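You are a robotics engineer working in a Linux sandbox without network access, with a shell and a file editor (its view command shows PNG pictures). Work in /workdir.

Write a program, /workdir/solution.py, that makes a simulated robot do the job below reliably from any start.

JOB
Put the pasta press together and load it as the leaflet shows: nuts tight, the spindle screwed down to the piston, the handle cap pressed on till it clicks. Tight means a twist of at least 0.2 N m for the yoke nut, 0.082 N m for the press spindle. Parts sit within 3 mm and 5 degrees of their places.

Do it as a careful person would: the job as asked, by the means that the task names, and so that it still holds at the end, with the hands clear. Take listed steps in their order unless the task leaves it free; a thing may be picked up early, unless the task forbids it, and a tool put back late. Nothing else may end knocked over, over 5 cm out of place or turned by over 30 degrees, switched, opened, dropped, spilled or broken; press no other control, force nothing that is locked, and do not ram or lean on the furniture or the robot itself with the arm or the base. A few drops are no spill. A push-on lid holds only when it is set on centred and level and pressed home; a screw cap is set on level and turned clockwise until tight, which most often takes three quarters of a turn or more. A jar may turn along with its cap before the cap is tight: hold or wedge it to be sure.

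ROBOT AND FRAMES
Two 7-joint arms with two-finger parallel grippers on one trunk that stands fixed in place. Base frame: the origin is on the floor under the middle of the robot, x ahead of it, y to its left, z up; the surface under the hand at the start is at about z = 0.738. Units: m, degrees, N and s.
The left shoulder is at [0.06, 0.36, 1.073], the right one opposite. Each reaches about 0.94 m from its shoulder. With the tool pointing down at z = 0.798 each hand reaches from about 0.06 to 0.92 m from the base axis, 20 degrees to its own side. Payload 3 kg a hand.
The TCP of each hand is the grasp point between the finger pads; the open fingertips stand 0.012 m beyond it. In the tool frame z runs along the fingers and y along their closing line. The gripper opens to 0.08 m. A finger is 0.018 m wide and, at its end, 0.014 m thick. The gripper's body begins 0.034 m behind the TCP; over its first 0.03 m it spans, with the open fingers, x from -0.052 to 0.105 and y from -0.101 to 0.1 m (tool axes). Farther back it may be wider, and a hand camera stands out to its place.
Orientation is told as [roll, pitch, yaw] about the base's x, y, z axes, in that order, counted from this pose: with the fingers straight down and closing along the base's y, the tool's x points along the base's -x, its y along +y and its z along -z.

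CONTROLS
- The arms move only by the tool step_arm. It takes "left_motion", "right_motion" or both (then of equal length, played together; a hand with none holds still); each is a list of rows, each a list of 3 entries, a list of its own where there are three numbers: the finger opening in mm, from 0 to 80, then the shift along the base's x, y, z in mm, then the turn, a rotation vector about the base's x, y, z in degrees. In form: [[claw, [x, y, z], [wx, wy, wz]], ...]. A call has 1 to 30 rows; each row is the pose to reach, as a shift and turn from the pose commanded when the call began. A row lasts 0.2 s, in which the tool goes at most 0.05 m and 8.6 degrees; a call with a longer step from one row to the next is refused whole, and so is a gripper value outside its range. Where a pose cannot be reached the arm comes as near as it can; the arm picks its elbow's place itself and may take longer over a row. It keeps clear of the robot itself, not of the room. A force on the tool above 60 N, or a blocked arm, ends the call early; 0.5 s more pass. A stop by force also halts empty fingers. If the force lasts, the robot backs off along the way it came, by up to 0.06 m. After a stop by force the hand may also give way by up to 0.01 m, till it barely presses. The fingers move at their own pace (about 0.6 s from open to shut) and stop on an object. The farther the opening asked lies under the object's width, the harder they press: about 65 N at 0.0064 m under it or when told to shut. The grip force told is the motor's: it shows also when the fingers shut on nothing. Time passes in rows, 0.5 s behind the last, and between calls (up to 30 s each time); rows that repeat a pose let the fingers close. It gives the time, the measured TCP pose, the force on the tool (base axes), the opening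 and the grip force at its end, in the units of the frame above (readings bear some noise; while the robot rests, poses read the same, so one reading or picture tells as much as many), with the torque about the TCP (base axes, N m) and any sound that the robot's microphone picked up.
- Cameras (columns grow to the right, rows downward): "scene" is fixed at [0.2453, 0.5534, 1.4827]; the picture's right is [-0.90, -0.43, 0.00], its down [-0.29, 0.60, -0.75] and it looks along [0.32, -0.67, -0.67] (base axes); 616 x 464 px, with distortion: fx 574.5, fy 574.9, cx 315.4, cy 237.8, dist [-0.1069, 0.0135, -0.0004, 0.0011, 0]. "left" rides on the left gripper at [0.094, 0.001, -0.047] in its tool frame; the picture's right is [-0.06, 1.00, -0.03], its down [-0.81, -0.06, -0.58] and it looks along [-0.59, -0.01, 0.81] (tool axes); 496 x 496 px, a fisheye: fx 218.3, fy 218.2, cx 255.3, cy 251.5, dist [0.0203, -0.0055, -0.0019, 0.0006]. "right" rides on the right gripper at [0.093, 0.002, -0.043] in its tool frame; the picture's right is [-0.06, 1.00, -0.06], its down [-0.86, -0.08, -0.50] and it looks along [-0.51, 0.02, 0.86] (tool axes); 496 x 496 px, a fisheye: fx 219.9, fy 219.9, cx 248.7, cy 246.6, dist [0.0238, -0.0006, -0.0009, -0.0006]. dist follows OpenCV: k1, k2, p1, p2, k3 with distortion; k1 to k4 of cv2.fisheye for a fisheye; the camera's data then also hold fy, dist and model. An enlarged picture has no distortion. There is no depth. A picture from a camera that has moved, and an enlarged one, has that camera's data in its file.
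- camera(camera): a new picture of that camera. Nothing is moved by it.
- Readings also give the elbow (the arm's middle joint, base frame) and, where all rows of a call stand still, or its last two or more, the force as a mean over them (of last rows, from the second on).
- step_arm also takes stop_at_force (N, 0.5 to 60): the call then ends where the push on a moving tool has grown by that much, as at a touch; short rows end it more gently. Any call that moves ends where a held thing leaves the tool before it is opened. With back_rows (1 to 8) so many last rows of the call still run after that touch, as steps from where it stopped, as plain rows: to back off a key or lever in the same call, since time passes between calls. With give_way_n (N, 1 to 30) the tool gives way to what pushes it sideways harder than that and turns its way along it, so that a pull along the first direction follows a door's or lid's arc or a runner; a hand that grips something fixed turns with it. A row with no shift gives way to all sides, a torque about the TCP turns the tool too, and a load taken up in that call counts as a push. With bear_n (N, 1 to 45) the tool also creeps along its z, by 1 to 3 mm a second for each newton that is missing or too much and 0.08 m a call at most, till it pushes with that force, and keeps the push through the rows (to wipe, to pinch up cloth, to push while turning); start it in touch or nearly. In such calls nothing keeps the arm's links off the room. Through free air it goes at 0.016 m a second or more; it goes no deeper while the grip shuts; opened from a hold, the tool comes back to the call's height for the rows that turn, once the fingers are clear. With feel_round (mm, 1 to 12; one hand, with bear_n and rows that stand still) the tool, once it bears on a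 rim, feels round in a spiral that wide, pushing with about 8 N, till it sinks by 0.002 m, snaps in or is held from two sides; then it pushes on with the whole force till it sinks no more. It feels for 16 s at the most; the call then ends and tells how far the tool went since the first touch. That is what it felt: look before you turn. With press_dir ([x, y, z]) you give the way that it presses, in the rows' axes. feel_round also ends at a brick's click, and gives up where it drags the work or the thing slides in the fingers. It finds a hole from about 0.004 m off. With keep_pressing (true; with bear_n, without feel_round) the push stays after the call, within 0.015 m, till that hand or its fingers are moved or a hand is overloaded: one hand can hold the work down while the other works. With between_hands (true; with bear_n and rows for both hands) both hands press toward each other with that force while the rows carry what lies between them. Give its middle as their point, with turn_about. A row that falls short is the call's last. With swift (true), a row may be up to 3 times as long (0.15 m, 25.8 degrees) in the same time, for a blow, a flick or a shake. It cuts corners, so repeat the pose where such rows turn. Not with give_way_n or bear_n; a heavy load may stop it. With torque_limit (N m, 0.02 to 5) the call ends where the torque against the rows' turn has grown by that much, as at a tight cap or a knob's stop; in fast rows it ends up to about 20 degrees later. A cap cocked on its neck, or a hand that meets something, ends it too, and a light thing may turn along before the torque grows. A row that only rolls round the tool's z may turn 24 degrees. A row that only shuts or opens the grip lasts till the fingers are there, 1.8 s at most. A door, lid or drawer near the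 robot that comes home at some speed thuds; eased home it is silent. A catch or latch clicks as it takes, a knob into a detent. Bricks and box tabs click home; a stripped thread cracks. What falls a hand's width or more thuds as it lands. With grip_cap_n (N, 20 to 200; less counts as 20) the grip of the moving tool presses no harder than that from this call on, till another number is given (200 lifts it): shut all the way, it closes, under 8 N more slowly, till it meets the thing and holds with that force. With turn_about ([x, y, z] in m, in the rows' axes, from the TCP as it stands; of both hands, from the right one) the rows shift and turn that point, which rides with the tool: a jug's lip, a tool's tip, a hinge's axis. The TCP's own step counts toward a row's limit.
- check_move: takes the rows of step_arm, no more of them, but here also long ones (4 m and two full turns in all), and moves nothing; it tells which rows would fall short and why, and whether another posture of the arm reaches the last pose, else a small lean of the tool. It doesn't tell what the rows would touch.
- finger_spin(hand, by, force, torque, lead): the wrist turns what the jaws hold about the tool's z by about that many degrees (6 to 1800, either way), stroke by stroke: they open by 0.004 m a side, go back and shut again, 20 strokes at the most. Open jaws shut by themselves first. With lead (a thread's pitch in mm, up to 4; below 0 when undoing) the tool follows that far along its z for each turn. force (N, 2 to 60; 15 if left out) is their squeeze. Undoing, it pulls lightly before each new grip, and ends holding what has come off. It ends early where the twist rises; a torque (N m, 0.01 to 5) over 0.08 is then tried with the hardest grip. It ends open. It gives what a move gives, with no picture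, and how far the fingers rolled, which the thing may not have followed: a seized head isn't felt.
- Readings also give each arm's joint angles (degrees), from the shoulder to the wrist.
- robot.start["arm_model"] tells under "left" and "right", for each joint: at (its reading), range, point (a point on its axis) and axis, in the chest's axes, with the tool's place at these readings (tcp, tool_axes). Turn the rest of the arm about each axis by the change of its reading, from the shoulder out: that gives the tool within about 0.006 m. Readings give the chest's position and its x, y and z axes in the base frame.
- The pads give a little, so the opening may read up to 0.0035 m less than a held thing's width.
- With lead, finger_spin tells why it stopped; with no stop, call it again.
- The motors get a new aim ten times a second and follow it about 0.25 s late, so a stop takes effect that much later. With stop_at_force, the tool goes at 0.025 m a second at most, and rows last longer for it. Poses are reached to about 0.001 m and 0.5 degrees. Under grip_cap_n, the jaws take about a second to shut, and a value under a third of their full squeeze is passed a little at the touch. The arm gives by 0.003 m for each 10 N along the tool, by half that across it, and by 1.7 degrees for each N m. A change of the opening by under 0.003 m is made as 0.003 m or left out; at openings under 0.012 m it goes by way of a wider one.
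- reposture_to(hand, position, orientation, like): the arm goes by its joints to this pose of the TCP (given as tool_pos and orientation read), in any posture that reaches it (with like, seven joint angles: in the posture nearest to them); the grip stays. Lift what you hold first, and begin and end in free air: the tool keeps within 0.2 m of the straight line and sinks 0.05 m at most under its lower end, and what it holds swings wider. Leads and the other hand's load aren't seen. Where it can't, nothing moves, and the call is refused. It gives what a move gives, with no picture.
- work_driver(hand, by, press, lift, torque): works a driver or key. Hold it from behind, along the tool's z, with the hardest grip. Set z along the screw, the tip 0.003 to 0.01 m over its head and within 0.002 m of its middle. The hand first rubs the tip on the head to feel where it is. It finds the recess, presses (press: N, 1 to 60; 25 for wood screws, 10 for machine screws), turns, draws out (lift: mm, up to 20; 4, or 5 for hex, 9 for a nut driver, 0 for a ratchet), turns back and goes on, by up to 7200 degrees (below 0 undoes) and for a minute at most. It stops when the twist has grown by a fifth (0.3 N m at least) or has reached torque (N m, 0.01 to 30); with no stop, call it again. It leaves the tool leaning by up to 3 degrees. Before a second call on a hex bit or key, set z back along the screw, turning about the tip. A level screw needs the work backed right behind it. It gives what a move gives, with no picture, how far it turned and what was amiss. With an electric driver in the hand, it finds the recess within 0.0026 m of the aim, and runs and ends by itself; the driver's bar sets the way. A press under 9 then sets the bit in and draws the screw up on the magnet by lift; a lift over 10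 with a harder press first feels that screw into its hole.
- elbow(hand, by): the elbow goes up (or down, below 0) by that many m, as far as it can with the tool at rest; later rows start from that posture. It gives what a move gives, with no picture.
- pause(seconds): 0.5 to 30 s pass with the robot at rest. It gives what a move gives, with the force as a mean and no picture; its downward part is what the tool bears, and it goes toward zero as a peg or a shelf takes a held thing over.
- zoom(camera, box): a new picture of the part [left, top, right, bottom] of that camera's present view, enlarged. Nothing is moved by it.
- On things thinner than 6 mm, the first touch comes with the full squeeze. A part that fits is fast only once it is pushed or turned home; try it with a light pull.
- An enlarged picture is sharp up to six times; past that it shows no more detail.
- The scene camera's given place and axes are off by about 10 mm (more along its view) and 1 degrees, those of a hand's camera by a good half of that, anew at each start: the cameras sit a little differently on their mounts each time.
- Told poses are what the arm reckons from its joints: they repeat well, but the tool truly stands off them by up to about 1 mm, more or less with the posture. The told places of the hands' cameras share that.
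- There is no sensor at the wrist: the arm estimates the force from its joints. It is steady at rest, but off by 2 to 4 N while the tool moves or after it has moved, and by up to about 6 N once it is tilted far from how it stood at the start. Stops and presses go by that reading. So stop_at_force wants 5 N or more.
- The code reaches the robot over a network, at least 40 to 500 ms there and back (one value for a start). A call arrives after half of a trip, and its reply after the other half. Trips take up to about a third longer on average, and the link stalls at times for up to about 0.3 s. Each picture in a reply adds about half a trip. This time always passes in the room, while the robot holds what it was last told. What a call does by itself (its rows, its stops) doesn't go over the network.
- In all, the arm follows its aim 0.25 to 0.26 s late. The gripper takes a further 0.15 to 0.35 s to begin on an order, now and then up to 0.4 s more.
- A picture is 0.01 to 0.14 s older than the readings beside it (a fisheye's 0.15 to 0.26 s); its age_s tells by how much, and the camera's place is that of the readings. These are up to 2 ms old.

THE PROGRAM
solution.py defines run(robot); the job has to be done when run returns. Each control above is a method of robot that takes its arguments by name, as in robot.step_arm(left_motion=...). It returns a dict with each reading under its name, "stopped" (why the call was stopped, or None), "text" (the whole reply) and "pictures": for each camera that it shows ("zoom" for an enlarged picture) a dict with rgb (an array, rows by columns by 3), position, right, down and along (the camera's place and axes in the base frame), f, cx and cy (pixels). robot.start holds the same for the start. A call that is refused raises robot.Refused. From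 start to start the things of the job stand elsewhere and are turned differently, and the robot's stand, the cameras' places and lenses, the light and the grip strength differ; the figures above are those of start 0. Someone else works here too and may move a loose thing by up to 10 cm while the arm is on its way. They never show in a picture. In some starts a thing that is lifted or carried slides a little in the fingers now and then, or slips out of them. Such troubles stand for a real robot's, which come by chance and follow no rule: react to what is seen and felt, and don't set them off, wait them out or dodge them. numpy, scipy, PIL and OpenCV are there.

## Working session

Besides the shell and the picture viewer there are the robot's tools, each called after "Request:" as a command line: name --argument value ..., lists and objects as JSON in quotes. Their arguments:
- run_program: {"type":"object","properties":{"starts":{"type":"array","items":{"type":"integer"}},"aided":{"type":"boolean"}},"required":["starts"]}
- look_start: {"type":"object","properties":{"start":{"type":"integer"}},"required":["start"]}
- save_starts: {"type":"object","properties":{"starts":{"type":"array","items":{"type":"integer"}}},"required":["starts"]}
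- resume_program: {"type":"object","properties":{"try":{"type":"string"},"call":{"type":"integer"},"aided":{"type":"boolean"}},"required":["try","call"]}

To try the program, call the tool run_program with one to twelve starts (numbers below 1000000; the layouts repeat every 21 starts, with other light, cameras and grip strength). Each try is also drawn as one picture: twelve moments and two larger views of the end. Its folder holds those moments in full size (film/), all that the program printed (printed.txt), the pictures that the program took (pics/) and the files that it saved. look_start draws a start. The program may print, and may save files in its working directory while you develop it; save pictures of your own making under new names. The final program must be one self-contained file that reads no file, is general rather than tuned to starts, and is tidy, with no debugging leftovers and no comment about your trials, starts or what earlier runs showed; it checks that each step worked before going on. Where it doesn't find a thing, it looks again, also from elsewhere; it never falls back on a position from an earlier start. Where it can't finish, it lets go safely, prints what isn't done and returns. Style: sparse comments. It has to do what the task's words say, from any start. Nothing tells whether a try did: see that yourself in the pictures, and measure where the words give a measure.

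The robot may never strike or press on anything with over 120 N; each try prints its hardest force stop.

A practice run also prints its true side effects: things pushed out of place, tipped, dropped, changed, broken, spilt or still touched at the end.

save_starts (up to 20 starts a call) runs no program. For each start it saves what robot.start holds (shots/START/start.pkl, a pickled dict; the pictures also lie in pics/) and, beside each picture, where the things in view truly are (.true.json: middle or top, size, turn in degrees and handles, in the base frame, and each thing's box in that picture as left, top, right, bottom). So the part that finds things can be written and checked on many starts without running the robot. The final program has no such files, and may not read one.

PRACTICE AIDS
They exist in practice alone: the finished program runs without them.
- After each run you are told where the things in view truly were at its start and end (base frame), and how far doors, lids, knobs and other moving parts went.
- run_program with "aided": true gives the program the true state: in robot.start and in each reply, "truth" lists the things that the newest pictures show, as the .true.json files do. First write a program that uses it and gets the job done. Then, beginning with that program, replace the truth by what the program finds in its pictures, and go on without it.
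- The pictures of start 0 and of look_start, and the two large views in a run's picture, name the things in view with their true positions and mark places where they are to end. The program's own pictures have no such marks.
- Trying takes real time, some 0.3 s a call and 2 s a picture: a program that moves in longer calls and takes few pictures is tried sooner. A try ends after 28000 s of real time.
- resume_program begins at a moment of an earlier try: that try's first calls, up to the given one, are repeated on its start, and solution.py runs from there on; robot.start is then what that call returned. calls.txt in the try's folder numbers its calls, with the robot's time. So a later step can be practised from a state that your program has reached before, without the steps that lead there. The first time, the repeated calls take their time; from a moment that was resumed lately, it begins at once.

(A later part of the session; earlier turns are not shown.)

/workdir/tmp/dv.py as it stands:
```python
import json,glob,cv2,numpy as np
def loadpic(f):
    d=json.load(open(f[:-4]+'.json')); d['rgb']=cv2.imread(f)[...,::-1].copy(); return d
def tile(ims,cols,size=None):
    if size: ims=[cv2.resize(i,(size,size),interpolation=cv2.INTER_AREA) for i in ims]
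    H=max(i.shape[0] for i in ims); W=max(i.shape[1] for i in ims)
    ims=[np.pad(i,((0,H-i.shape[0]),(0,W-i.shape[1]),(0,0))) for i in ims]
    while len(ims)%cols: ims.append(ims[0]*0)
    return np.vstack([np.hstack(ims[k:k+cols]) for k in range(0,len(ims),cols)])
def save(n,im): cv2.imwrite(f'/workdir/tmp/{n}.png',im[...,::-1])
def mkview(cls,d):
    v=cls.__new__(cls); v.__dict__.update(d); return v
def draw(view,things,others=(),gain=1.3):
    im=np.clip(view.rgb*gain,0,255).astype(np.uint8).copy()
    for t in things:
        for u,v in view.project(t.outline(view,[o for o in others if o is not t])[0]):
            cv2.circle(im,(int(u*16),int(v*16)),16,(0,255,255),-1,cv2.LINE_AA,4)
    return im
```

```bash
cd /workdir && cat src/h_job.py
```

```text
# ---------------------------------------------------------------- the job

# Per screwed part: the thread's pitch in mm, and twists in N m, of which the first that the pads can give is used.
THREADS = {'nut': (1.25, (0.3, 0.25, 0.21)), 'spindle': (6, (0.2, 0.15, 0.1))}
NUDGES = [(0, 0), (0, 0), (1.3, 0), (-1.3, 0), (0, 1.3), (0, -1.3), (1.8, 1.8), (-1.8, -1.8), (1.8, -1.8), (-1.8, 1.8)]
FIRM = 48


class Job(Worker):
    """Brings all parts within grasp, then mounts them in the leaflet's order."""

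    def ways(self, part):
        return ways_to_hold(self.arms, part)

    def awkwardness(self, part, bench=None):
        return route((bench or self.bench).without(part), self.ways(part), part).cost

    def outlook(self):
        """Per loose part: its step, and the bench as it will be by then."""
        bench, outlook = self.bench, {}
        for step in STEPS[len(self.mounted):]:
            alike = [part for part in self.loose(step.kind) if part not in outlook]
            part = min(alike, key=lambda p: self.awkwardness(p, bench)) if len(alike) > 1 else alike[0]
            outlook[part] = step, bench.without(part)
            bench = bench.without(part, added=[seated(bench.stand, step, step.home)])
        return outlook

    def plan_relay(self, part, use=None):
        """A route that takes a part to a free spot, from which it can be used now or else mounted in its turn."""
        bench = later = self.bench.without(part)
        picks = [Route(0, self.grip, None, None), Route(30, self.hold, None, None)]
        if part is not self.load:
            picks = picks_of(bench, self.ways(part), part)
        if part.lying:
            return plan_righting(bench, self.arms, part, picks)
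        if not (use or part.slant):
            step, later = self.outlook()[part]
            use = mounting(later, step)
        return relay(bench, picks[:4], free_spots(bench, part), lambda there: route(later, self.ways(part), there, use, 15).cost)

    def put_aside(self, part, plan=None):
        """Takes a part to a handier place on the table."""
        way, there = plan or self.plan_relay(part)
        if there is None:
            raise Trouble(f'the {part.kind} cannot be moved')
        if part is not self.load:
            self.pick_up(part, way)
        self.set_down(there, way.put)

    def fetch(self, parts, ways, use):
        """Picks up the handiest of the parts, by way of the table where that gives a better grip."""
        for relays in range(3):
            way, part = min(((route(self.bench.without(p), ways, p, use(p)), p) for p in parts), key=lambda pair: pair[0].cost)
            if way.cost > 30:
                plan, moved = min(((self.plan_relay(p, use(p)), p) for p in parts), key=lambda pair: pair[0][0].cost)
                if plan[0].cost + 12 * (1 + relays) < way.cost:
                    self.put_aside(moved, plan)
                    continue
            if way.cost < np.inf:
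                self.pick_up(part, way)
                return way
        raise Trouble(f'the {parts[0].kind} cannot be gripped where it is')

    def stand_up(self, part):
        """Does the next thing that gets a fallen part back on its foot."""
        if self.awkwardness(part) > AWKWARD + 10 and self.bring_within_grasp(part):
            return
        plan = self.plan_relay(part)
        if part.lying and part.kind not in ONE_WAY_UP:
            part.reverse()
            if (other := self.plan_relay(part))[0].cost < plan[0].cost:
                plan = other
            else:
                part.reverse()
        plain = [hold for hold in self.ways(part) if not part.lying and not hold.tilt and bool(hold.site) == part.shape.long]
        way = route(self.bench.without(part), plain, part)
        log('RIGHTING', part.kind, plan[0].cost, plan[1] and plan[1].slant, way.cost)  # dev
        if way.cost < AWKWARD:
            self.pick_up(part, way)
            self.hand_over()
            self.put_aside(part)
        else:
            self.put_aside(part, plan)

    # Raking parts out from behind the stand

    def push(self, part, push):
        arm = self.arm
        stroke = plan_stroke(self.bench.without(part, self.load), self.hold, part, push)
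        shaft, gap = stroke.axes[:, 2], 5 * MM * unit(stroke.way)
        log('PUSH', part.kind, push, stroke.cost, heading(stroke.way), np.degrees(np.arccos(min(1, shaft[2]))))  # dev
        self.travel(*self.grip.pose(stroke.start - gap + 0.09 * shaft, stroke.axes))
        self.inspect_load()
        if np.linalg.norm(turn_of(self.grip.axes.T @ self.hold.axes)) > 6:
            raise Trouble('the pillar has turned in the fingers')
        self.sight(part)
        start = first_touch(part, push, shaft, self.bench.table)
        blocked = self.feel(self.rows_through(stroke.axes, (start - gap + 0.08 * shaft, 5), (start - gap, 5)))
        if not blocked:
            self.sight(part, reach=3)
            start = first_touch(part, push, shaft, self.bench.table)
            self.feel(self.rows_through(stroke.axes, (start - gap, 2), (start + stroke.way, 3)))
            there = pushed(part, push, np.clip((self.carried().pos - start) @ stroke.way / push.length ** 2, 0, 1))
            part.pos, part.axes = there.pos, there.axes
            arm.move(arm.pos - gap)
        seen = self.sight(part, reach=12)
        self.glide(self.way_to(arm.pos + 0.09 * shaft, arm.axes))
        if not (seen or self.sight(part, reach=12)):
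            self.miss(part)

    def rakes(self, pillar):
        """What it costs to get the pillar into each hold that serves for raking."""
        ways = holds(self.arms, pillar.kind, pillar.scale, (0, 18, -18))
        if self.load:
            return {hold: REGRIP * (hold is not self.hold) for hold in ways}
        return {hold: min(route(self.bench.without(pillar), [hold], pillar).cost, REGRIP) / 2 for hold in ways}

    def rake_out(self, part, pillar, plan):
        for _ in range(20):
            hold, push = plan[0]
            if self.load and hold is not self.hold:
                self.put_aside(pillar)
            if not self.load:
                self.fetch([pillar], [hold], lambda _: lambda other: (0 if other.arm is hold.arm else np.inf, None))
            bench = self.bench.without(part, pillar)
            if plan_stroke(bench, hold, part, push).cost < np.inf:
                self.push(part, push)
            if self.awkwardness(part, bench) < AWKWARD - 2:
                break
            plan = plan[1:]
            if not plan or not raking_works(bench, self.arms, part, plan):
                plan = plan_raking(bench, self.arms, part, self.rakes(pillar), 600)
                log('REPLAN', plan and [(h.arm.side[0], h.tilt, *p[:2]) for h, p in plan])  # dev
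            if not plan:
                break
        self.put_aside(pillar)

    def bring_within_grasp(self, part):
        """Does the next thing that helps to get at a part, and tells whether there was any."""
        if self.awkwardness(part) < AWKWARD:
            self.put_aside(part)
            return True
        movable = []
        while more := [p for p in self.loose() if p not in movable and p is not part
                       and self.awkwardness(p, self.bench.without(*movable)) < AWKWARD]:
            movable += more
        bench, plan = self.bench.without(part), []
        pillar = min((p for p in movable if p.kind in ON_BOARD and not p.slant), default=None,
                     key=lambda p: (p.kind != 'pillar', self.awkwardness(p)))
        if not can_grip(bench.without(*movable), self.arms, part):
            if pillar is None:
                return False
            bench = bench.without(pillar)
            plan = (plan_raking(bench, self.arms, part, self.rakes(pillar), 60)
                    or plan_raking(bench.without(*movable), self.arms, part, self.rakes(pillar), 1200))
            log('RAKE', part.kind, plan and [(h.arm.side[0], h.tilt, *p[:2]) for h, p in plan])  # dev
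            if not plan:
                return False
        in_the_way = hindrances(bench, self.arms, part, plan, movable)
        for other in in_the_way:
            self.bring_within_grasp(other)
        if plan:
            self.rake_out(part, pillar, plan)
        return bool(plan or in_the_way)

    def prepare(self):
        """Moves the parts that no hand could grip once their turn has come."""
        for _ in range(16):
            stuck = [part for part, (_, later) in self.outlook().items() if self.awkwardness(part, later) > AWKWARD]
            log('STUCK', [p.kind for p in stuck])  # dev
            if not any(self.bring_within_grasp(part) for part in sorted(stuck, key=self.awkwardness)):
                return

    # Mounting

    def line_up(self, step):
        """The stand, shifted as the camera sees the piece that the load goes on to."""
        stand = self.bench.stand
        guide = next((part for part in self.mounted if part.kind == step.guide), Thing(step.guide, stand.scale, stand.pos, stand.axes))
        spots = [stand.world([x, 0, step.entry - 4]) for x in ((-ROD_X, ROD_X) if step.kind == 'yoke' else (step.x,))]
        views = [self.arm.zoom(spot, {'stand': 90, 'barrel': 40, 'yoke': 45}.get(step.guide, 24) * MM) for spot in spots]
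        ways = [shift(axis, 0.7) for axis in np.eye(3)] + [swing(UP, 60, 0.3)] * (step.kind == 'yoke')
        seen = fit(guide, views, ways, 3, self.others(guide))
        seen = stand.moved(stand.pos + seen.pos - guide.pos, seen.axes @ guide.axes.T @ stand.axes) if seen.score > 0.2 else stand
        log('guide', (seen.pos - stand.pos) @ stand.axes / MM, seen.yaw - stand.yaw, fit(guide, views, ways, 3, self.others(guide)).score)  # dev
        return seen.moved(at_height(seen.pos, stand.pos[2]))

    def height_of_load(self):
        return self.bench.stand.local(self.carried().pos)[2]

    def bring_over(self, step, axes):
        """Carries the load low as far as the stand, and then up over its place."""
        arm, stand = self.arm, self.bench.stand
        pos, axes = self.grip.pose(stand.world([step.x, 0, hover(step)]), axes)
        beside = at_height(stand.pos, arm.pos[2]) + 0.2 * unit(at_height(arm.pos - stand.pos, 0))
        if apart(arm.pos, stand.pos) > 0.19:
            self.cross(beside, yawed(heading(beside - arm.shoulder) - heading(pos - arm.shoulder)) @ axes)
        self.travel(pos, axes)

    def insert(self, step, axes):
        """Lowers the load into or onto its place, feeling round if it does not go."""
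        self.bring_over(step, axes)
        for nudge in NUDGES:
            self.inspect_load()
            if np.linalg.norm(turn_of(self.grip.axes.T @ self.hold.axes)) > 8:
                raise Trouble(f'the {step.kind} has turned in the fingers')
            stand = self.line_up(step)
            if step.kind == 'spindle':
                axes = self.turned_for_handle(step, axes)
            over, inside, near, end = (stand.world([step.x + nudge[0], nudge[1], z]) for z in (
                step.entry + 5, max(step.entry - 8, step.down), min(step.down + 5, max(step.entry - 8, step.down)),
                step.down - (0 if step.slack > 3 else 5)))
            rows = self.rows_through(axes, (over, 5))
            self.glide(rows + rows[-1:] * 2)
            self.readings['sounds'] = ''
            touched = self.feel(self.rows_through(axes, (inside, 1.2), (near, 5 if step.kind == 'pillar' else 2), (end, 1)))
            short = self.height_of_load() - step.down
            if step.kind != 'dough' and step.down + short < step.entry - 1.2 and (short > step.slack or step.kind == 'piston'):
                self.arm.press(short * stand.scale, FIRM if step.kind == 'piston' else SNAG)
            short = self.height_of_load() - step.down
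            log('foot', stand.local(self.carried().pos), step.down, touched)  # dev
            if short < step.slack and (short > -3.5 or step.kind == 'spindle'):
                return
            self.rise((hover(step) - self.height_of_load()) * stand.scale)
        raise Trouble(f'the {step.kind} does not go into its place')

    def turned_for_handle(self, step, axes):
        """The spindle's axes at which its thread ends with the square in line with the yoke."""
        held = self.carried()
        square = square_of(held, [self.arm.zoom(held.world([0, 0, 106]), 20 * MM)])
        final = heading(axes[:, 0]) + square.yaw - held.yaw - 360 * 26 / THREADS[step.kind][0]
        log('square', wrap(square.yaw, 90), square.score, wrap(self.bench.stand.yaw - final, 90))  # dev
        return yawed(wrap(self.bench.stand.yaw - final, 90)) @ axes

    def gauge(self, part, step, height, reach=5):
        """The height at which a picture shows the part on the stand, or None."""
        guess = part.moved(self.bench.stand.world([step.x, 0, height]))
        top = guess.world([0, 0, max(guess.shape.height - 30, guess.shape.height / 2)])
        view = self.arm.zoom(top, min(guess.reach + 15 * MM, 0.06))
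        ways = [shift(UP, 0.4 * reach), shift([1, 0, 0], 0.6), shift([0, 1, 0], 0.6)] + [swing(UP, 80, 1)] * bool(guess.shape.long)
        seen = fit(guess, [view], ways, reach, [self.bench.stand] + self.mounted)
        log('gauge', step.kind, self.bench.stand.local(seen.pos), height, seen.score)  # dev
        return self.bench.stand.local(seen.pos)[2] if seen.score > 0.55 * LOOKS[step.kind].fit else None

    def screw_down(self, step):
        arm, scale = self.arm, self.bench.stand.scale
        pitch, twists = THREADS[step.kind]
        pos, axes = arm.pos, arm.axes
        top = height = self.height_of_load()
        idle = 0
        while idle < 2 * len(twists):
            angle = int(np.clip(360 * (height - step.home) / pitch + 120, 120, 720 if pitch < 4 else 360))
            tight = arm.spin(angle, min(pitch, 4), twists[idle // 2])
            expected = max(step.home, height - pitch * angle / 360)
            seen = self.gauge(self.load, step, expected, reach=7) or expected
            idle += seen > height - 0.3
            height = seen
            if tight and height < step.home + 1.5:
                return
            if tight:
                arm.spin(-min(1800, int(360 * (step.entry - height) / pitch)), -min(pitch, 4), 2 * twists[0])
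                raise Trouble(f'the {step.kind} is stuck on its thread')
            arm.claw = self.hold.opening
            arm.move(pos - (top - height) * scale * UP, axes, stride=5 * MM, rest=2)
        raise Trouble(f'the {step.kind} does not get tight')

    def press_home(self, part, step):
        """Presses on a part's top with the shut fingers."""
        way = route(self.bench.without(part), self.ways(part), seated(self.bench.stand, step, step.home))
        if way.cost == np.inf:
            raise Trouble(f'the {step.kind} cannot be pressed home')
        self.work_with(way.hold.arm)
        arm, axes = self.arm, way.taken @ way.hold.axes
        pos = self.bench.stand.world([step.x, 0, step.home + 0.5 + part.shape.height]) - 12 * MM * axes[:, 2]
        self.travel(pos + 32 * MM * UP, axes)
        arm.set_claw(0, rows=4)
        self.feel(arm.path((arm.pos, arm.axes), (pos, axes), 1.5 * MM))
        arm.press(arm.measured()[0][2] - pos[2] + 3 * MM * (step.kind == 'cap'), FIRM + 4, till_click=step.kind == 'cap')
        self.rise(30 * MM)
        arm.set_claw(80 * MM, rows=3)

    def has_entered(self, part, step):
        """Whether a part is so far in its place that it need not be lifted again."""
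        x, y, height = self.bench.stand.local(part.pos)
        limit = step.entry - 2 if step.kind in SCREWED + ('piston', 'cap') else step.home + 3
        return np.hypot(x - step.x, y) < 3.5 and step.home - 3 < height < limit and not part.slant

    def mount(self, step):
        parts = self.loose(step.kind)
        part = next((part for part in parts if self.has_entered(part, step)), None)
        if not part:
            if min(map(self.awkwardness, parts)) == np.inf:
                self.prepare()
            way = self.fetch(parts, self.ways(parts[0]), lambda part: mounting(self.bench.without(part), step))
            part = self.load
            self.insert(step, way.put)
            if step.kind == 'cap':
                self.arm.press(4 * MM, FIRM, till_click=True)
        elif step.kind in SCREWED:
            way = route(self.bench.without(part), self.ways(part), part, mounting(self.bench.without(part), step))
            self.take_hold(part, way._replace(taken=way.put))
        if step.kind in SCREWED:
            self.screw_down(step)
        if self.load:
            self.let_go()
            self.check(part, step)
        for presses_left in (2, 1, 0):
            proud = self.bench.stand.local(part.pos)[2] - step.home
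            if abs(proud) < (2 if step.kind == 'piston' and presses_left else 3) and (step.kind != 'cap' or self.arm.clicked()):
                break
            if step.kind not in ('piston', 'cap') or not presses_left:
                raise Trouble(f'the {step.kind} is not home')
            self.press_home(part, step)
            self.check(part, step)
        part.pos = seated(self.bench.stand, step, step.home).pos
        if step.kind == 'spindle':
            view = self.arm.zoom(part.world([0, 0, 104]), 26 * MM)
            square = square_of(fit(part, [view], SLIDE + [shift(UP, 0.5)], 3), [view])
            part.axes = yawed(self.bench.stand.yaw + wrap(square.yaw - self.bench.stand.yaw, 90))
            log('square ends', wrap(square.yaw - self.bench.stand.yaw, 90), square.score)  # dev
        self.mounted.append(part)
        self.readings['sounds'] = ''

    def barrel_filled(self):
        """Whether the barrel's mouth is about as light as its wall; it is dark when empty."""
        barrel = next(part for part in self.mounted if part.kind == 'barrel')
        view = self.arm.zoom(barrel.world([0, 0, 85]), 45 * MM)
        eye = barrel.local(view.pos)
        top, wall = np.vstack([ring(radius, 80)[:, :3] for radius in (4, 9, 14)]), ring(25.4, 80)[:, :3]
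        in_mouth = np.linalg.norm((top + (eye - top) * 20 / (eye[2] - 80))[:, :2], axis=1)
        shown = top[in_mouth < max(18, in_mouth.min() + 2)], wall[wall @ unit(at_height(eye, 0)) > 15]
        mouth, outside = (np.median(view.sample(view.rgb, view.project(barrel.world(p))[None])[0, :, 1]) + 8 for p in shown)
        log('mouth', mouth, outside, len(shown[0]), eye)  # dev
        return mouth > 0.4 * outside

    def check(self, part, step):
        """Notes the height at which the part sits now that it is let go."""
        stand, height = self.bench.stand, None
        if step.kind == 'dough':
            self.rise(20 * MM)
            height = self.gauge(part, step, step.down) or (self.barrel_filled() and step.home)
        else:
            for _ in range(3):
                if height := self.gauge(part, step, step.home) or self.gauge(part, step, stand.local(part.pos)[2]):
                    break
                self.rise(25 * MM)
        if not height:
            self.miss(part)
        part.pos = stand.world([step.x, 0, height])

    # Seeing it through

    def search_place(self, part, step):
        """Looks whether a part that went astray has landed on its place."""
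        bench = self.bench.without(*self.astray)
        poses = [part.moved(bench.stand.world([step.x, 0, z])) for z in np.arange(step.home, step.entry + 5, 7)]
        views = self.circle(poses[-1].pos - 0.1 * UP, (poses[0].middle + poses[-1].middle) / 2,
                            part.reach + (poses[-1].pos - poses[0].pos)[2] / 2 + 15 * MM)
        fits = [fit(pose, views, level_ways(pose) + [shift(UP)], 4, bench.things) for pose in poses]
        seen = rated(max(fits, key=lambda thing: thing.score), views, bench, 1)
        log('ON PLACE?', part.kind, bench.stand.local(seen.pos), seen.score)  # dev
        if part.kind == 'dough' and (seen.score < 0.6 or bench.stand.local(seen.pos)[2] < step.down - 15):
            seen = poses[0]
            seen.score = self.barrel_filled()
        if seen.score > 0.6:
            part.pos, part.axes = seen.pos, seen.axes
            self.astray.remove(part)

    def recover(self):
        """Gets the hand empty and in free air, and finds what went astray."""
        arm, step = self.arm, STEPS[len(self.mounted)]
        arm.trust_readings()
        arm.untwist()
        if self.load and not self.holding():
            lost = self.carried()
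            self.load.pos, self.load.axes = lost.pos, yawed(lost.yaw)
            self.astray.append(self.load)
            self.load = None
        if self.load:
            self.put_aside(self.load)
        self.rise(60 * MM)
        if not self.bench:
            return
        for part in list(self.astray):
            if part.kind == step.kind and apart(part.pos, self.bench.stand.world([step.x, 0, 0])) < 25 * MM:
                self.search_place(part, step)
        self.search()
        for _ in range(12):
            if fallen := [part for part in self.loose() if part.slant]:
                self.stand_up(min(fallen, key=self.awkwardness))
        if fallen:
            raise Trouble(f'the {fallen[0].kind} cannot be stood up')

    def persist(self, action, *arguments):
        for attempts_left in range(5, -1, -1):
            try:
                if attempts_left < 5:
                    self.recover()
                return action(*arguments)
            except (Trouble, self.arm.robot.Refused):
                log('TROUBLE', _tb.format_exc().strip().split('\n')[-1])  # dev
                self.bench and checkpoint(self, f'trouble{self.arm.robot.n}')  # dev
                if not attempts_left:
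                    raise

    def carry_out(self):
        if not self.bench:  # dev
          self.persist(self.survey)
          checkpoint(self, 'survey')  # dev
        self.persist(self.prepare)
        for step in STEPS[len(self.mounted):]:
            checkpoint(self, f'{len(self.mounted)}')  # dev
            self.persist(self.mount, step)

    def withdraw(self):
        if self.load:
            self.put_aside(self.load)
        for arm in sorted(self.arms, key=lambda arm: arm is not self.arm):
            self.park(arm)


def run(robot):
    robot = Spy(robot)  # dev
    job = Job(robot)
    job = resumed(job, robot)  # dev
    try:
        job.carry_out()
        print('The pasta press is put together and loaded.')
    except (Trouble, robot.Refused) as trouble:
        print(f'Not done: {", ".join(step.kind for step in STEPS[len(job.mounted):])}; {trouble}.')
    try:
        final_look(job)  # dev
        job.withdraw()
    except (Trouble, robot.Refused) as trouble:
        print(f'The hands are not clear; {trouble}.')
```

```bash
cd /workdir && ls runs | tail -14; cat tmp/sm tmp/ev tmp/lg tmp/build; cat tmp/dev.py; cat tmp/show.py; cat tmp/cp.py; cat tmp/ed.py
```

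```text
040_start0
041_start0
042_start0
042_start10
042_start13
042_start2
042_start20
042_start22
042_start24
042_start32
042_start33
042_start38
042_start39
042_start8
#!/usr/bin/env python
"""sm RUN: per start the troubles, slips and retries"""
import sys,glob,re
for d in sorted(glob.glob(f'/workdir/runs/{sys.argv[1]}*'),key=lambda d:int(d.split('start')[1])):
    out=[]; kind=''; call=0; feet=0
    def flush():
        if feet>1: out.append(f'{kind}x{feet}')
    for l in open(d+'/log.txt'):
        w=l.split()
        if l.startswith('  #'):
            call=w[0]
            if 'LEFT' in l and '[0. 0. 0.]' not in l: out.append(f'SLIP({kind}{call} r{l.split("LEFT row")[1][:3].strip()} z{l.split("->")[1].split("]")[0].split()[-1]})')
            elif 'blocked' in l: out.append(f'BLOCK({kind}{call})')
            elif 'stopped in row' in l: out.append(f'STOP({kind}{call})')
            if 'thud' in l or 'crack' in l: out.append(f'thud{call}')
        elif l.startswith('PICK'): flush(); kind=w[1]; feet=0
        elif l.startswith('foot') and w[-1] in('True','False'): feet+=1
        elif l.startswith('in hand'):
            v=[float(x) for x in l.split('[')[1].replace(']',' ').split()]
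            if max(map(abs,v[:3]))>2.5 or abs(v[3])>2.5: out.append(f'slid({w[2]}{call} {v[0]:.0f},{v[2]:.0f},{v[3]:.0f}d s{v[4]})')
        elif l.startswith('stock'):
            v=[float(x) for x in l.split('[')[1].replace(']',' ').split()[:3]]
            if max(map(abs,v))>6: out.append(f'found({w[1]} {v[0]:.0f},{v[1]:.0f})')
        elif l.startswith('TROUBLE'): flush(); feet=0; out.append(f'!{call} '+l.split(': ',1)[1].strip().replace('the ','').replace('is not where it was','missed').replace('is nowhere to be seen','lost'))
    flush(); print(d.split('start')[1]+':',' | '.join(out)[:int(sys.argv[2]) if len(sys.argv)>2 else 900])
#!/bin/bash
EV=1 /workdir/tmp/lg "$@"
#!/usr/bin/env python
"""lg RUN from to : log lines between call numbers (or regexes); N=max lines, W=width"""
import sys,glob,re,os
r=sys.argv[1]; d=f'/workdir/runs/{r}' if os.path.isdir(f'/workdir/runs/{r}') else glob.glob(f'/workdir/runs/{r}*')[0]
a,b=(sys.argv[2:]+['0','99999'][len(sys.argv)-2:])[:2]
on=False; n=0; out=[]
for l in open(d+'/log.txt'):
    m=re.match(r'  #(\d+)',l); n=int(m[1]) if m else n
    if not on and (n>=int(a) if a.isdigit() else re.search(a,l)): on=True
    elif on and (n>int(b) if b.isdigit() else re.search(b,l)): break
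    if on and not l.rstrip().endswith(' zoom') and not re.match(r"\s*TEXT \[('stops so far[^']*')?\]",l):
        l=re.sub(r"\{'position'.*?\} ->",'->',l); l=re.sub(r",? ?'stops so far': '[^']*'",'',l).replace('{}','')
        l=re.sub(r"\{'stop_at_force': ([\d.]+)\}",r'S\1',l); l=re.sub(' +',' ',l).replace('[ ','[').replace("{'stopped': 'TOUCH'}",'TOUCH')
        if not os.environ.get('SW'): l=re.sub(r' sw \S+','',l); l=re.sub(r' Mz \S+','',l)
        out.append(l.rstrip()[:int(os.environ.get('W',200))])
if os.environ.get('EV'):
    out=[l[:110] for l in out if not re.match(r' #|\s*TEXT|CHECKP| fallen',l) and not (l.startswith('stock') and max(abs(float(x)) for x in l.split('[')[1].split(']')[0].split())<4)]
    print('|'.join(out).replace('|PICK','\nPICK').replace('|PUSH','\n PUSH').replace('Push(site=','').replace('angle=','').replace('length=','').replace('<run_path>.Trouble: ','')[:int(os.environ.get('C',3500))])
else: print('\n'.join(out[:int(os.environ.get('N',40))]))
#!/bin/bash
# build            -> dev build;  build RUN CP -> dev build resuming from a checkpoint;  build final
cd /workdir
if [ "$1" = final ]; then
  cat src/*.py | grep -v '# dev$' | sed 's/^          self.persist(self.survey)/        self.persist(self.survey)/' > solution.py
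else
  R=None; [ -n "$1" ] && R="'/workdir/runs/$1/cp_$2.pkl'" && grep "CHECKPOINT $2 " runs/$1/log.txt
  (cat src/*.py tmp/dev.py; echo "RESUME = $R"; [ -n "$3" ] && cat $3) > solution.py
fi
python -m py_compile solution.py && (python -m pyflakes solution.py 2>/dev/null; true)


import traceback as _tb, pickle as _pk, os as _os, time as _time
np.set_printoptions(precision=2, suppress=True, linewidth=220)
_LOG = open('log.txt', 'w')
def log(*a):
    print(*[round(float(x), 2) if isinstance(x, (float, np.floating)) else x for x in a], file=_LOG, flush=True)
def _swivel(r, side):
    sh = np.array([0.06, 0.36 if side == 'left' else -0.36, 1.073]); e = np.array(r[side + '_elbow']) - sh
    ax = Rotation.from_euler('xyz', r[side + '_orientation'], degrees=True).as_matrix() @ FINGERS_DOWN
    w = np.array(r[side + '_tool_pos']) - 0.207 * ax[:, 2] - sh
    q = r[side + '_joint angles']
    return f'{e @ unit(np.cross(UP, w)) * 1e3:.0f}/{q[4]:.0f}/{q[6]:.0f}'
class Spy:
    def __init__(self, robot):
        self.r, self.n, self.start = robot, 0, robot.start
    def __getstate__(self): return {'n': self.n}
    def __setstate__(self, d): self.__dict__.update(d)
    def __getattr__(self, name):
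        if name.startswith('__'): raise AttributeError(name)
        f = getattr(self.r, name)
        if name == 'Refused': return f
        def g(**k):
            self.n += 1
            r = f(**k)
            side = k.get('hand') or next((s for s in ('left', 'right') if s + '_motion' in k), None)
            if side and side + '_tool_pos' in r:
                m = k.get(side + '_motion')
                extra = {a: b for a, b in k.items() if 'motion' not in a and a != 'hand'}
                other = {a: b for a, b in r.items() if not a.startswith(('left', 'right', 'chest', 'stopped in')) and a not in ('text', 'pictures', 'clock', 'truth') and b}
                if other.get('stopped') and 'left the tool' in other['stopped']: other['stopped'] = 'LEFT row' + other['stopped'][14:17]
                if other.get('stopped') and 'changed by as much' in other['stopped']: other['stopped'] = 'TOUCH'
                log(f'  #{self.n} t{r["clock"]:.0f} {side[0]}', name if not m else f'{len(m)}r c{m[-1][0]:.0f} {np.round(m[-1][1], 1)}', extra or '', '->', np.round(np.array(r[side + '_tool_pos']) * 1e3, 1),
                    'F', np.round(r[side + '_contact_force'], 1), 'Mz', r[side + '_moment'][2], 'o', r[side + '_opening'] * 1e3, 'g', r[side + '_grip_force'], 'sw', _swivel(r, side), other or '')
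                if name != 'step_arm' or 'feel_round' in k: log('     TEXT', [l for l in r['text'].split('\n') if not l.startswith(('left', 'right', 'chest', 'clock'))])
            elif name == 'zoom': log(f'  #{self.n} zoom')
            return r
        return g
def checkpoint(job, name):
    log('CHECKPOINT', name, 'call', job.arms[0].robot.n)
    import zlib
    _pk.dump(zlib.compress(_freeze(job), 1), open(f'cp_{name}.pkl', 'wb'))
def _freeze(job):
    import io
    class P(_pk.Pickler):
        def persistent_id(self, o):
            if isinstance(o, type) and globals().get(o.__name__) is o and o.__name__ != 'Rotation': return o.__name__
            if o is job.surveyed and o:
                if not _os.path.exists('views.pkl'): _pk.dump([{**v.__dict__, 'slopes': {}} for v in o], open('views.pkl', 'wb'))
                return 'views'
            if isinstance(o, Shape): return 'shape:' + next(k for k, v in SHAPES.items() if v is o)
    keep = job.bench.clutter; job.bench.clutter = np.clip(np.rint(keep / 0.0005), 0, 255).astype(np.uint8)
    b = io.BytesIO(); P(b, 1).dump(job); job.bench.clutter = keep; return b.getvalue()
def thaw(path, robot):
    import io
    class U(_pk.Unpickler):
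        def persistent_load(self, i):
            if i == 'views':
                vs = _pk.load(open(_os.path.dirname(path) + '/views.pkl', 'rb')); out = [View.__new__(View) for _ in vs]
                for v, d in zip(out, vs): v.__dict__.update(d)
                return out
            return SHAPES[i[6:]] if i.startswith('shape:') else globals()[i]
    import zlib
    job = U(io.BytesIO(zlib.decompress(_pk.load(open(path, 'rb'))))).load()
    job.bench.clutter = job.bench.clutter.astype(np.float32) * 0.0005
    if robot: job.arms[0].robot.__dict__.update(r=robot, start=robot.start)
    return job

_init = Worker.__init__
Worker.__init__ = lambda self, robot: None if RESUME else _init(self, robot)
def resumed(job, robot):
    return thaw(RESUME, robot.r) if RESUME else job
def final_look(job):
    if job.bench and not job.load:
        st = job.bench.stand; a = job.arm; a.claw = 0.08
        job.look_down(st.pos + [-0.2, 0, 0.33], attitude(0, (0, -25, 0)))
        cv2.imwrite('final.png', a.zoom(st.world([0, 0, 195]), 0.16).rgb[..., ::-1])
"""show.py RUN call [call...] -> tmp/a.png (zoom pictures by call number)"""
import sys,re,glob,cv2,numpy as np
sys.path.insert(0,'/workdir/tmp')
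from dv import *
def rundir(run): return glob.glob(f'/workdir/runs/{run}' if '_' in run else f'/workdir/runs/{run}_*')[0]
def zooms(run):
    d=rundir(run)
    calls=[int(x) for x in re.findall(r'#(\d+) zoom',open(d+'/log.txt').read())]
    return dict(zip(calls[::-1],sorted(glob.glob(d+'/pics/*_zoom.png'),key=lambda f:-int(f.split('/')[-1].split('_')[0]))))
if __name__=='__main__':
    ims=[]
    for a in sys.argv[1:]:
        if a[0]=='0' or '_' in a: Z=zooms(a); continue
        im=np.clip(loadpic(Z[int(a)])['rgb']*1.4,0,255).astype(np.uint8); cv2.putText(im,a,(5,25),0,0.8,(0,255,0),2); ims.append(im)
    n=len(ims); T=tile(ims,min(n,4 if n>6 or n==4 else 3)); k=min(1,1500/T.shape[1])
    save('a',cv2.resize(T,None,fx=k,fy=k,interpolation=cv2.INTER_AREA))
"""load a checkpoint offline: from cp import *; j=cp('025_start9','trouble66')"""
import os,sys,glob
os.environ['OMP_NUM_THREADS']=os.environ['OPENBLAS_NUM_THREADS']='1'
sys.path.insert(0,'/workdir/tmp')
from dv import *
os.chdir('/workdir/tmp')
_src=''.join(open(f).read() for f in sorted(glob.glob('/workdir/src/*.py')))+open('/workdir/tmp/dev.py').read()
G={'__name__':'sol'}; exec(compile(_src,'/workdir/solution.py','exec'),G); globals().update({k:v for k,v in G.items() if not k.startswith('__')})
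G['log']=lambda *a:print(*[round(float(x), 2) if isinstance(x, (float, np.floating)) else x for x in a])
def cp(run,name): return thaw(f'/workdir/runs/{run}/cp_{name}.pkl',None)
from show import zooms
def pic(run,call,arm): return View(loadpic(zooms(run)[call]),arm.mount)
def sub(f, *pairs):
    p='/workdir/src/'+f if '/' not in f else f; s=open(p).read()
    for a,b in zip(pairs[::2],pairs[1::2]):
        assert s.count(a)==1,(f,s.count(a),a[:70])
        s=s.replace(a,b)
    open(p,'w').write(s)
def between(f, start, end, new):
    p='/workdir/src/'+f; s=open(p).read()
    assert s.count(start)==1,(f,s.count(start),start)
    i=s.index(start); j=s.index(end,i+1) if end else len(s)
    open(p,'w').write(s[:i]+new+s[j:])
```

```bash
cd /workdir && C=7000 tmp/ev runs/042_start0 290 700
```

```text
Traceback (most recent call last):
  File "/workdir/tmp/lg", line 4, in <module>
    r=sys.argv[1]; d=f'/workdir/runs/{r}' if os.path.isdir(f'/workdir/runs/{r}') else glob.glob(f'/workdir/runs/{r}*')[0]
                                                                                      ~~~~~~~~~~~~~~~~~~~~~~~~~~~~~~~~^^^
IndexError: list index out of range
```

```bash
cd /workdir && C=7000 tmp/ev 042_start0 100 700
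```

```text
sight pillar [1.03 0.18] 0.0 0.53 1.54|opening 16.6 17.32
 PUSH cap 0, 80, 0.034) 7.63 80.0 4.0|TROUBLE a part slipped out of the fingers|stock cap [-108.25 5.75 0. ] 1.08| poses [(0, 90, 0.94), (180, 90, 0.9), (0, 0, 0.15), (150, 90, 0.13)]|FOUND pillar 90 [792.43 -43.18 746.49] 99.15 0.9 0.94|raking budget left 54 87.52|RAKE pillar [('r', -18, 0, 270), ('r', -18, 0, 0), ('r', -18, 0, 0), ('r', -18, 0, 0), ('r', -18, 0, 270)]
PICK pillar 9.11 right -18 0 [742.73 -231.53 748.9 ]|sight pillar [0.76 1.28] 0.0 0.58 1.62|opening 17.0 17.32
 PUSH pillar 0, 270, 0.034) 8.31 9.15 4.0|in hand pillar [0.78 -0.47 -0.86] 0.14 0.65 0|sight pillar [0.08 0.05] 0.1 0.41 0.94|sight pillar [-0.22 0.04] 0.03 0.39 1.13|sight pillar [1.1 2.12] 4.69 0.15 0.43|sight pillar [6.15 4.11] 7.82 0.31 0.75|raking budget left 591 47.0|REPLAN [('r', -18, 0, 0), ('r', -18, 0, 270), ('r', -18, 0, 0)]
 PUSH pillar 0, 0, 0.034) 6.41 107.1 0.0|in hand pillar [-0.16 -0.03 -0.15] -0.01 0.61 0|sight pillar [-0. -0.25] -0.15 0.37 0.82|sight pillar [0.53 -1.22] 0.06 0.48 1.21|sight pillar [1.02 -2.15] 0.35 0.5 1.26
 PUSH pillar 0, 270, 0.014) 7.83 17.36 0.0|in hand pillar [0.29 -0.27 0.33] 0.04 0.54 0|sight pillar [-2.22 1.7 ] -0.83 0.32 0.95|sight pillar [1.29 1.19] 0.79 0.45 1.2|sight pillar [-2.55 -0.96] -0.63 0.41 1.03|raking budget left 598 31.38|REPLAN [('r', -18, 0, 0), ('r', -18, 0, 0)]
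 PUSH pillar 0, 0, 0.014) 6.68 106.69 0.0|in hand pillar [-0.09 0.13 -0.15] 0.01 0.6 0|sight pillar [0.17 -1.68] -0.12 0.38 0.84|sight pillar [0.67 -1.15] 0.14 0.55 1.31|sight pillar [1.11 -2.72] 0.15 0.53 1.33|raking budget left 597 31.85|REPLAN [('r', -18, 53, 270), ('r', -18, 0, 0)]
 PUSH pillar 53, 270, 0.01908) 9.89 16.86 4.0|in hand pillar [0.4 -0.13 0.45] 0.09 0.54 0|sight pillar [-1.47 2.22] -0.11 0.44 1.2|sight pillar [0.27 0.05] -0.02 0.46 1.0|sight pillar [2.53 1.05] 2.31 0.45 1.21
 PUSH pillar 0, 0, 0.034) 6.18 98.89 0.0|in hand pillar [-0.77 0.03 -0.23] -0.07 0.57 0|sight pillar [0.3 -1.4] -0.06 0.38 0.82|sight pillar [0.43 -0.97] -0.01 0.5 1.17|sight pillar [0.34 -1.44] -0.04 0.46 1.1|SET DOWN pillar [440. 85.8 737.83]|in hand pillar [-0.25 0.13 0.27] 0.01 0.64 0|foot [-0.07 0.25 -0.08]|sight pillar [0.45 -0.03] 0.0 0.68 1.89|RIGHTING pillar 19.27 0 inf
PICK pillar 19.27 left 0 0 [836.54 -21.23 746.49]|sight pillar [0.89 0.49] 0.08 0.53 1.16|TROUBLE the pillar is not where it was|stock handle [33.89 46.65 0. ] 1.31| poses [(0, 90, 1.02), (180, 90, 0.92), (0, 0, 0.25), (150, 90, 0.2)]|FOUND pillar 90 [827.12 41.72 746.49] 98.78 1.02 1.02|RIGHTING pillar 26.99 0 inf
PICK pillar 26.99 left 0 0 [836.81 -21.03 746.49]|sight pillar [0.67 0.5 ] 0.08 0.54 1.1|opening 15.5 17.32|SET DOWN pillar [440. 245.8 737.83]|in hand pillar [-3.14 -0.3 1.63] -0.54 0.57 0|foot [0.5 -0.05 2.23]|sight pillar [-0.98 -3.36] 0.0 0.65 1.68|STUCK ['cap']
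PICK dough 14.48 right 0 0 [645.52 59.21 737.83]|sight dough [0.49 0.83] 0.0 0.52 0.88|opening 34.4 36.56|in hand dough [-0.44 0. -0.12] -0.42 0.25 0|SET DOWN dough [560. -234.2 737.83]|in hand dough [-0.27 0. -0.01] -0.26 0.29 0|foot [0.63 0.56 0. ]|sight dough [-0.49 -0.09] 0.0 0.56 1.1
PICK yoke 13.57 left 0 0 [557.64 -43.52 737.83]|sight yoke [1.67 -2.1 ] -0.31 0.5 0.74|opening 34.4 34.63|SET DOWN yoke [500. -34.2 737.83]|TROUBLE a part slipped out of the fingers|stock yoke [31.08 0.91 -49.2 ] 0.87| poses [(0, 180, 0.95), (0, 0, 0.9)]|FOUND yoke 180 [539.67 -34.6 743.01] 159.32 0.9 0.95|RIGHTING yoke 14.89 180 7.43
PICK yoke 7.43 left 0 45 [539.62 -34.58 755.52]|sight yoke [0.01 -0.08] 0.07 0.76 1.19|TROUBLE the yoke is not where it was|stock yoke [0.08 -0.25 -17.69] 0.88| poses [(0, 180, 0.86), (0, 0, 0.82)]|FOUND yoke 180 [539.87 -34.18 744.21] 159.55 0.9 0.86|RIGHTING yoke 14.88 180 8.72
PICK yoke 8.72 right 0 45 [539.53 -34.05 756.72]|sight yoke [-0.72 -0.11] 0.42 0.48 0.92|opening 34.8 34.63|in hand yoke [4.61 0.17 1.84] 1.0 0.6 4|SET DOWN yoke [500. -34.2 737.83]|in hand yoke [-2.57 -0.18 -0.17] -0.53 0.36 0|foot [0.91 -0.32 9.5 ]|in hand yoke [-0.32 -0.06 0.01] -0.37 0.36 0|TROUBLE the yoke could not be set down|SET DOWN yoke [460. -74.2 737.83]|in hand yoke [-0.54 0.15 -0.64] -0.22 0.38 0|foot [0.73 -0.65 9.91]|sight yoke [-4.32 2.59] -0.78 0.2 0.32|TROUBLE the yoke is not where it was
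```

```bash
cd /workdir && grep -n "zoom" runs/042_start0/log.txt | awk -F'#' '{split($2,a," "); if (a[1]>445 && a[1]<640) printf "%s ", a[1]}'; echo; N=30 tmp/lg 042_start0 495 510; ls runs/042_start0/*.pkl; cat tmp/v3.py
```

```text
456 462 467 473 480 486 492 498 505 514 520 526 532 539 545 551 557 569 584 585 586 614 615 616 620 621 622 630 631 632 637 
 #495 t934 l reposture_to -> [557.4 -44.2 1027.9] F [0.4 -0.3 0.6] o 79.9 g 0.2
 #496 t935 l 1r c80 [0. -0.1 -0.1] -> [557.4 -44.3 1027.9] F [0.6 -0.5 1. ] o 79.9 g 0.0
 poses [(0, 180, 0.95), (0, 0, 0.9)]
FOUND yoke 180 [539.67 -34.6 743.01] 159.32 0.9 0.95
RIGHTING yoke 14.89 180 7.43
PICK yoke 7.43 left 0 45 [539.62 -34.58 755.52]
 #499 t938 l 1r c80 [0. 0. 0.] -> [557.4 -44.3 1027.9] F [0.6 -0.5 1. ] o 79.9 g 0.0
 #500 t944 l 22r c80 [18.3 -4.4 -0. ] -> [575.6 -49.1 1027.4] F [0.2 0.1 0.8] o 79.9 g 0.0
 #501 t946 l 7r c80 [4.4 -1. 0.1] -> [579.9 -49.8 1028. ] F [0.4 0.8 0.8] o 79.9 g 0.0
 #502 t948 l reposture_to -> [580. -49.6 1027.6] F [1.2 -0.3 -0.5] o 79.9 g 0.0
 #503 t950 l 8r c80 [0. -0. -237.4] -> [580.2 -49.5 790.6] F [1.2 -0.8 0.9] o 79.9 g 0.0
sight yoke [0.01 -0.08] 0.07 0.76 1.19
 #506 t953 l 4r c51 [0. -0.1 -0. ] -> [580.1 -49.5 790.7] F [1.2 -0.8 0.7] o 51.1 g 0.0
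 #507 t956 l 11r c51 [0. -0.1 -45. ] S10 -> [580.6 -50.2 750.6] F [0.9 -0.2 0.9] o 51.1 g 0.1 TOUCH
TROUBLE <run_path>.Trouble: the yoke is not where it was
CHECKPOINT trouble507 call 507
 #508 t960 l 14r c51 [0. 0. 60.] S18 -> [580.4 -50.4 810.2] F [0.5 -0.1 -2.7] o 51.1 g 0.2
 #509 t962 l 7r c51 [0. 0. 217.2] -> [581.3 -50. 1027.8] F [1.4 -0.5 -1.3] o 51.1 g 0.0
 #510 t965 l 9r c51 [-60. 8.4 0. ] -> [520.7 -41.9 1027.7] F [1.1 -0.4 -0.6] o 51.1 g 0.1
runs/042_start0/cp_survey.pkl
runs/042_start0/cp_trouble110.pkl
runs/042_start0/cp_trouble306.pkl
runs/042_start0/cp_trouble448.pkl
runs/042_start0/cp_trouble507.pkl
runs/042_start0/cp_trouble622.pkl
runs/042_start0/cp_trouble637.pkl
runs/042_start0/views.pkl
from v2 import *
ims=[]
for run,name in (('039_start10','trouble273'),('039_start13','trouble570')):
    j=cp(run,name); part=next(p for p in j.bench.parts if p.lying); B=j.bench.without(part)
    for n,l in calls(run,'FOUND pillar'):
        ks=sorted(k for k in zooms(run) if k<=n)[-4:]; side=[l for m,l in calls(run,r'  #\d+ t') if m<ks[0]][-1].split()[2]
        V=[pic(run,k,j.arms[side=='r']) for k in ks]
        v=[float(x) for x in l.replace('[',' ').replace(']',' ').split()[3:]]
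        spot=at_height(np.array(v[:3])*MM,B.table); t=part.tipped(spot,v[3],90)
        s=resting_pose(t,spot,V,B); print((s.middle-t.middle)/MM,s.score,[round(fit(s,[w],level_ways(s),6).score,2) for w in V])
        ims+=[crop(w,s.middle,0.08,[s],300) for w in V]
save('a',tile(ims,4))
```

```bash
cd /workdir && python tmp/show.py 042_start0 480 486 492 498 505 585 621 637 && cat tmp/v2.py
```

```text
from cp import *
import re
def calls(run,pat):
    n=0; out=[]
    for l in open(f'/workdir/runs/{run}/log.txt'):
        m=re.match(r'  #(\d+)',l); n=int(m[1]) if m else n
        if re.match(pat,l): out.append((n,l))
    return out
def circle_views(run,kind):
    j=cp(run,kind); n=calls(run,'CHECKPOINT '+kind)[0][0]; ks=sorted(k for k in zooms(run) if k>n)[:4]
    side=[l for m,l in calls(run,r'  #\d+ t') if m<ks[0]][-1].split()[2]
    return j,[pic(run,k,j.arms[side=='r']) for k in ks]
def crop(v,c,r,things=(),size=200):
    p=v.project(c); h=r*v.focal[0]/np.linalg.norm(c-v.pos); M=np.array([[size/2/h,0,size/2-p[0]*size/2/h],[0,size/2/h,size/2-p[1]*size/2/h]])
    im=np.clip(cv2.warpAffine(v.rgb,M,(size,size),flags=cv2.INTER_CUBIC)*1.4,0,255).astype(np.uint8)
    for t in things:
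        for u in v.project(t.outline(v)[0]): q=M@np.r_[u,1]; cv2.circle(im,(int(q[0]*16),int(q[1]*16)),10,(0,255,255),-1,cv2.LINE_AA,4)
    return im
if __name__=='__main__':
    ims=[]
    for run,kind,c in (('037_start1','piston',(.539,-.008,.758)),('037_start4','piston',(.565,.006,.757)),('037_start9','piston',(.453,-.025,.755)),('037_start17','piston',(.533,.246,.765)),('037_start9','nut',(.503,.415,.75)),('037_start4','cap',(.455,.061,.748))):
        j,V=circle_views(run,kind); ims+=[crop(v,np.array(c),0.04,size=150) for v in V]
    print(V[0].rgb.shape); save('a',tile(ims,8))
```

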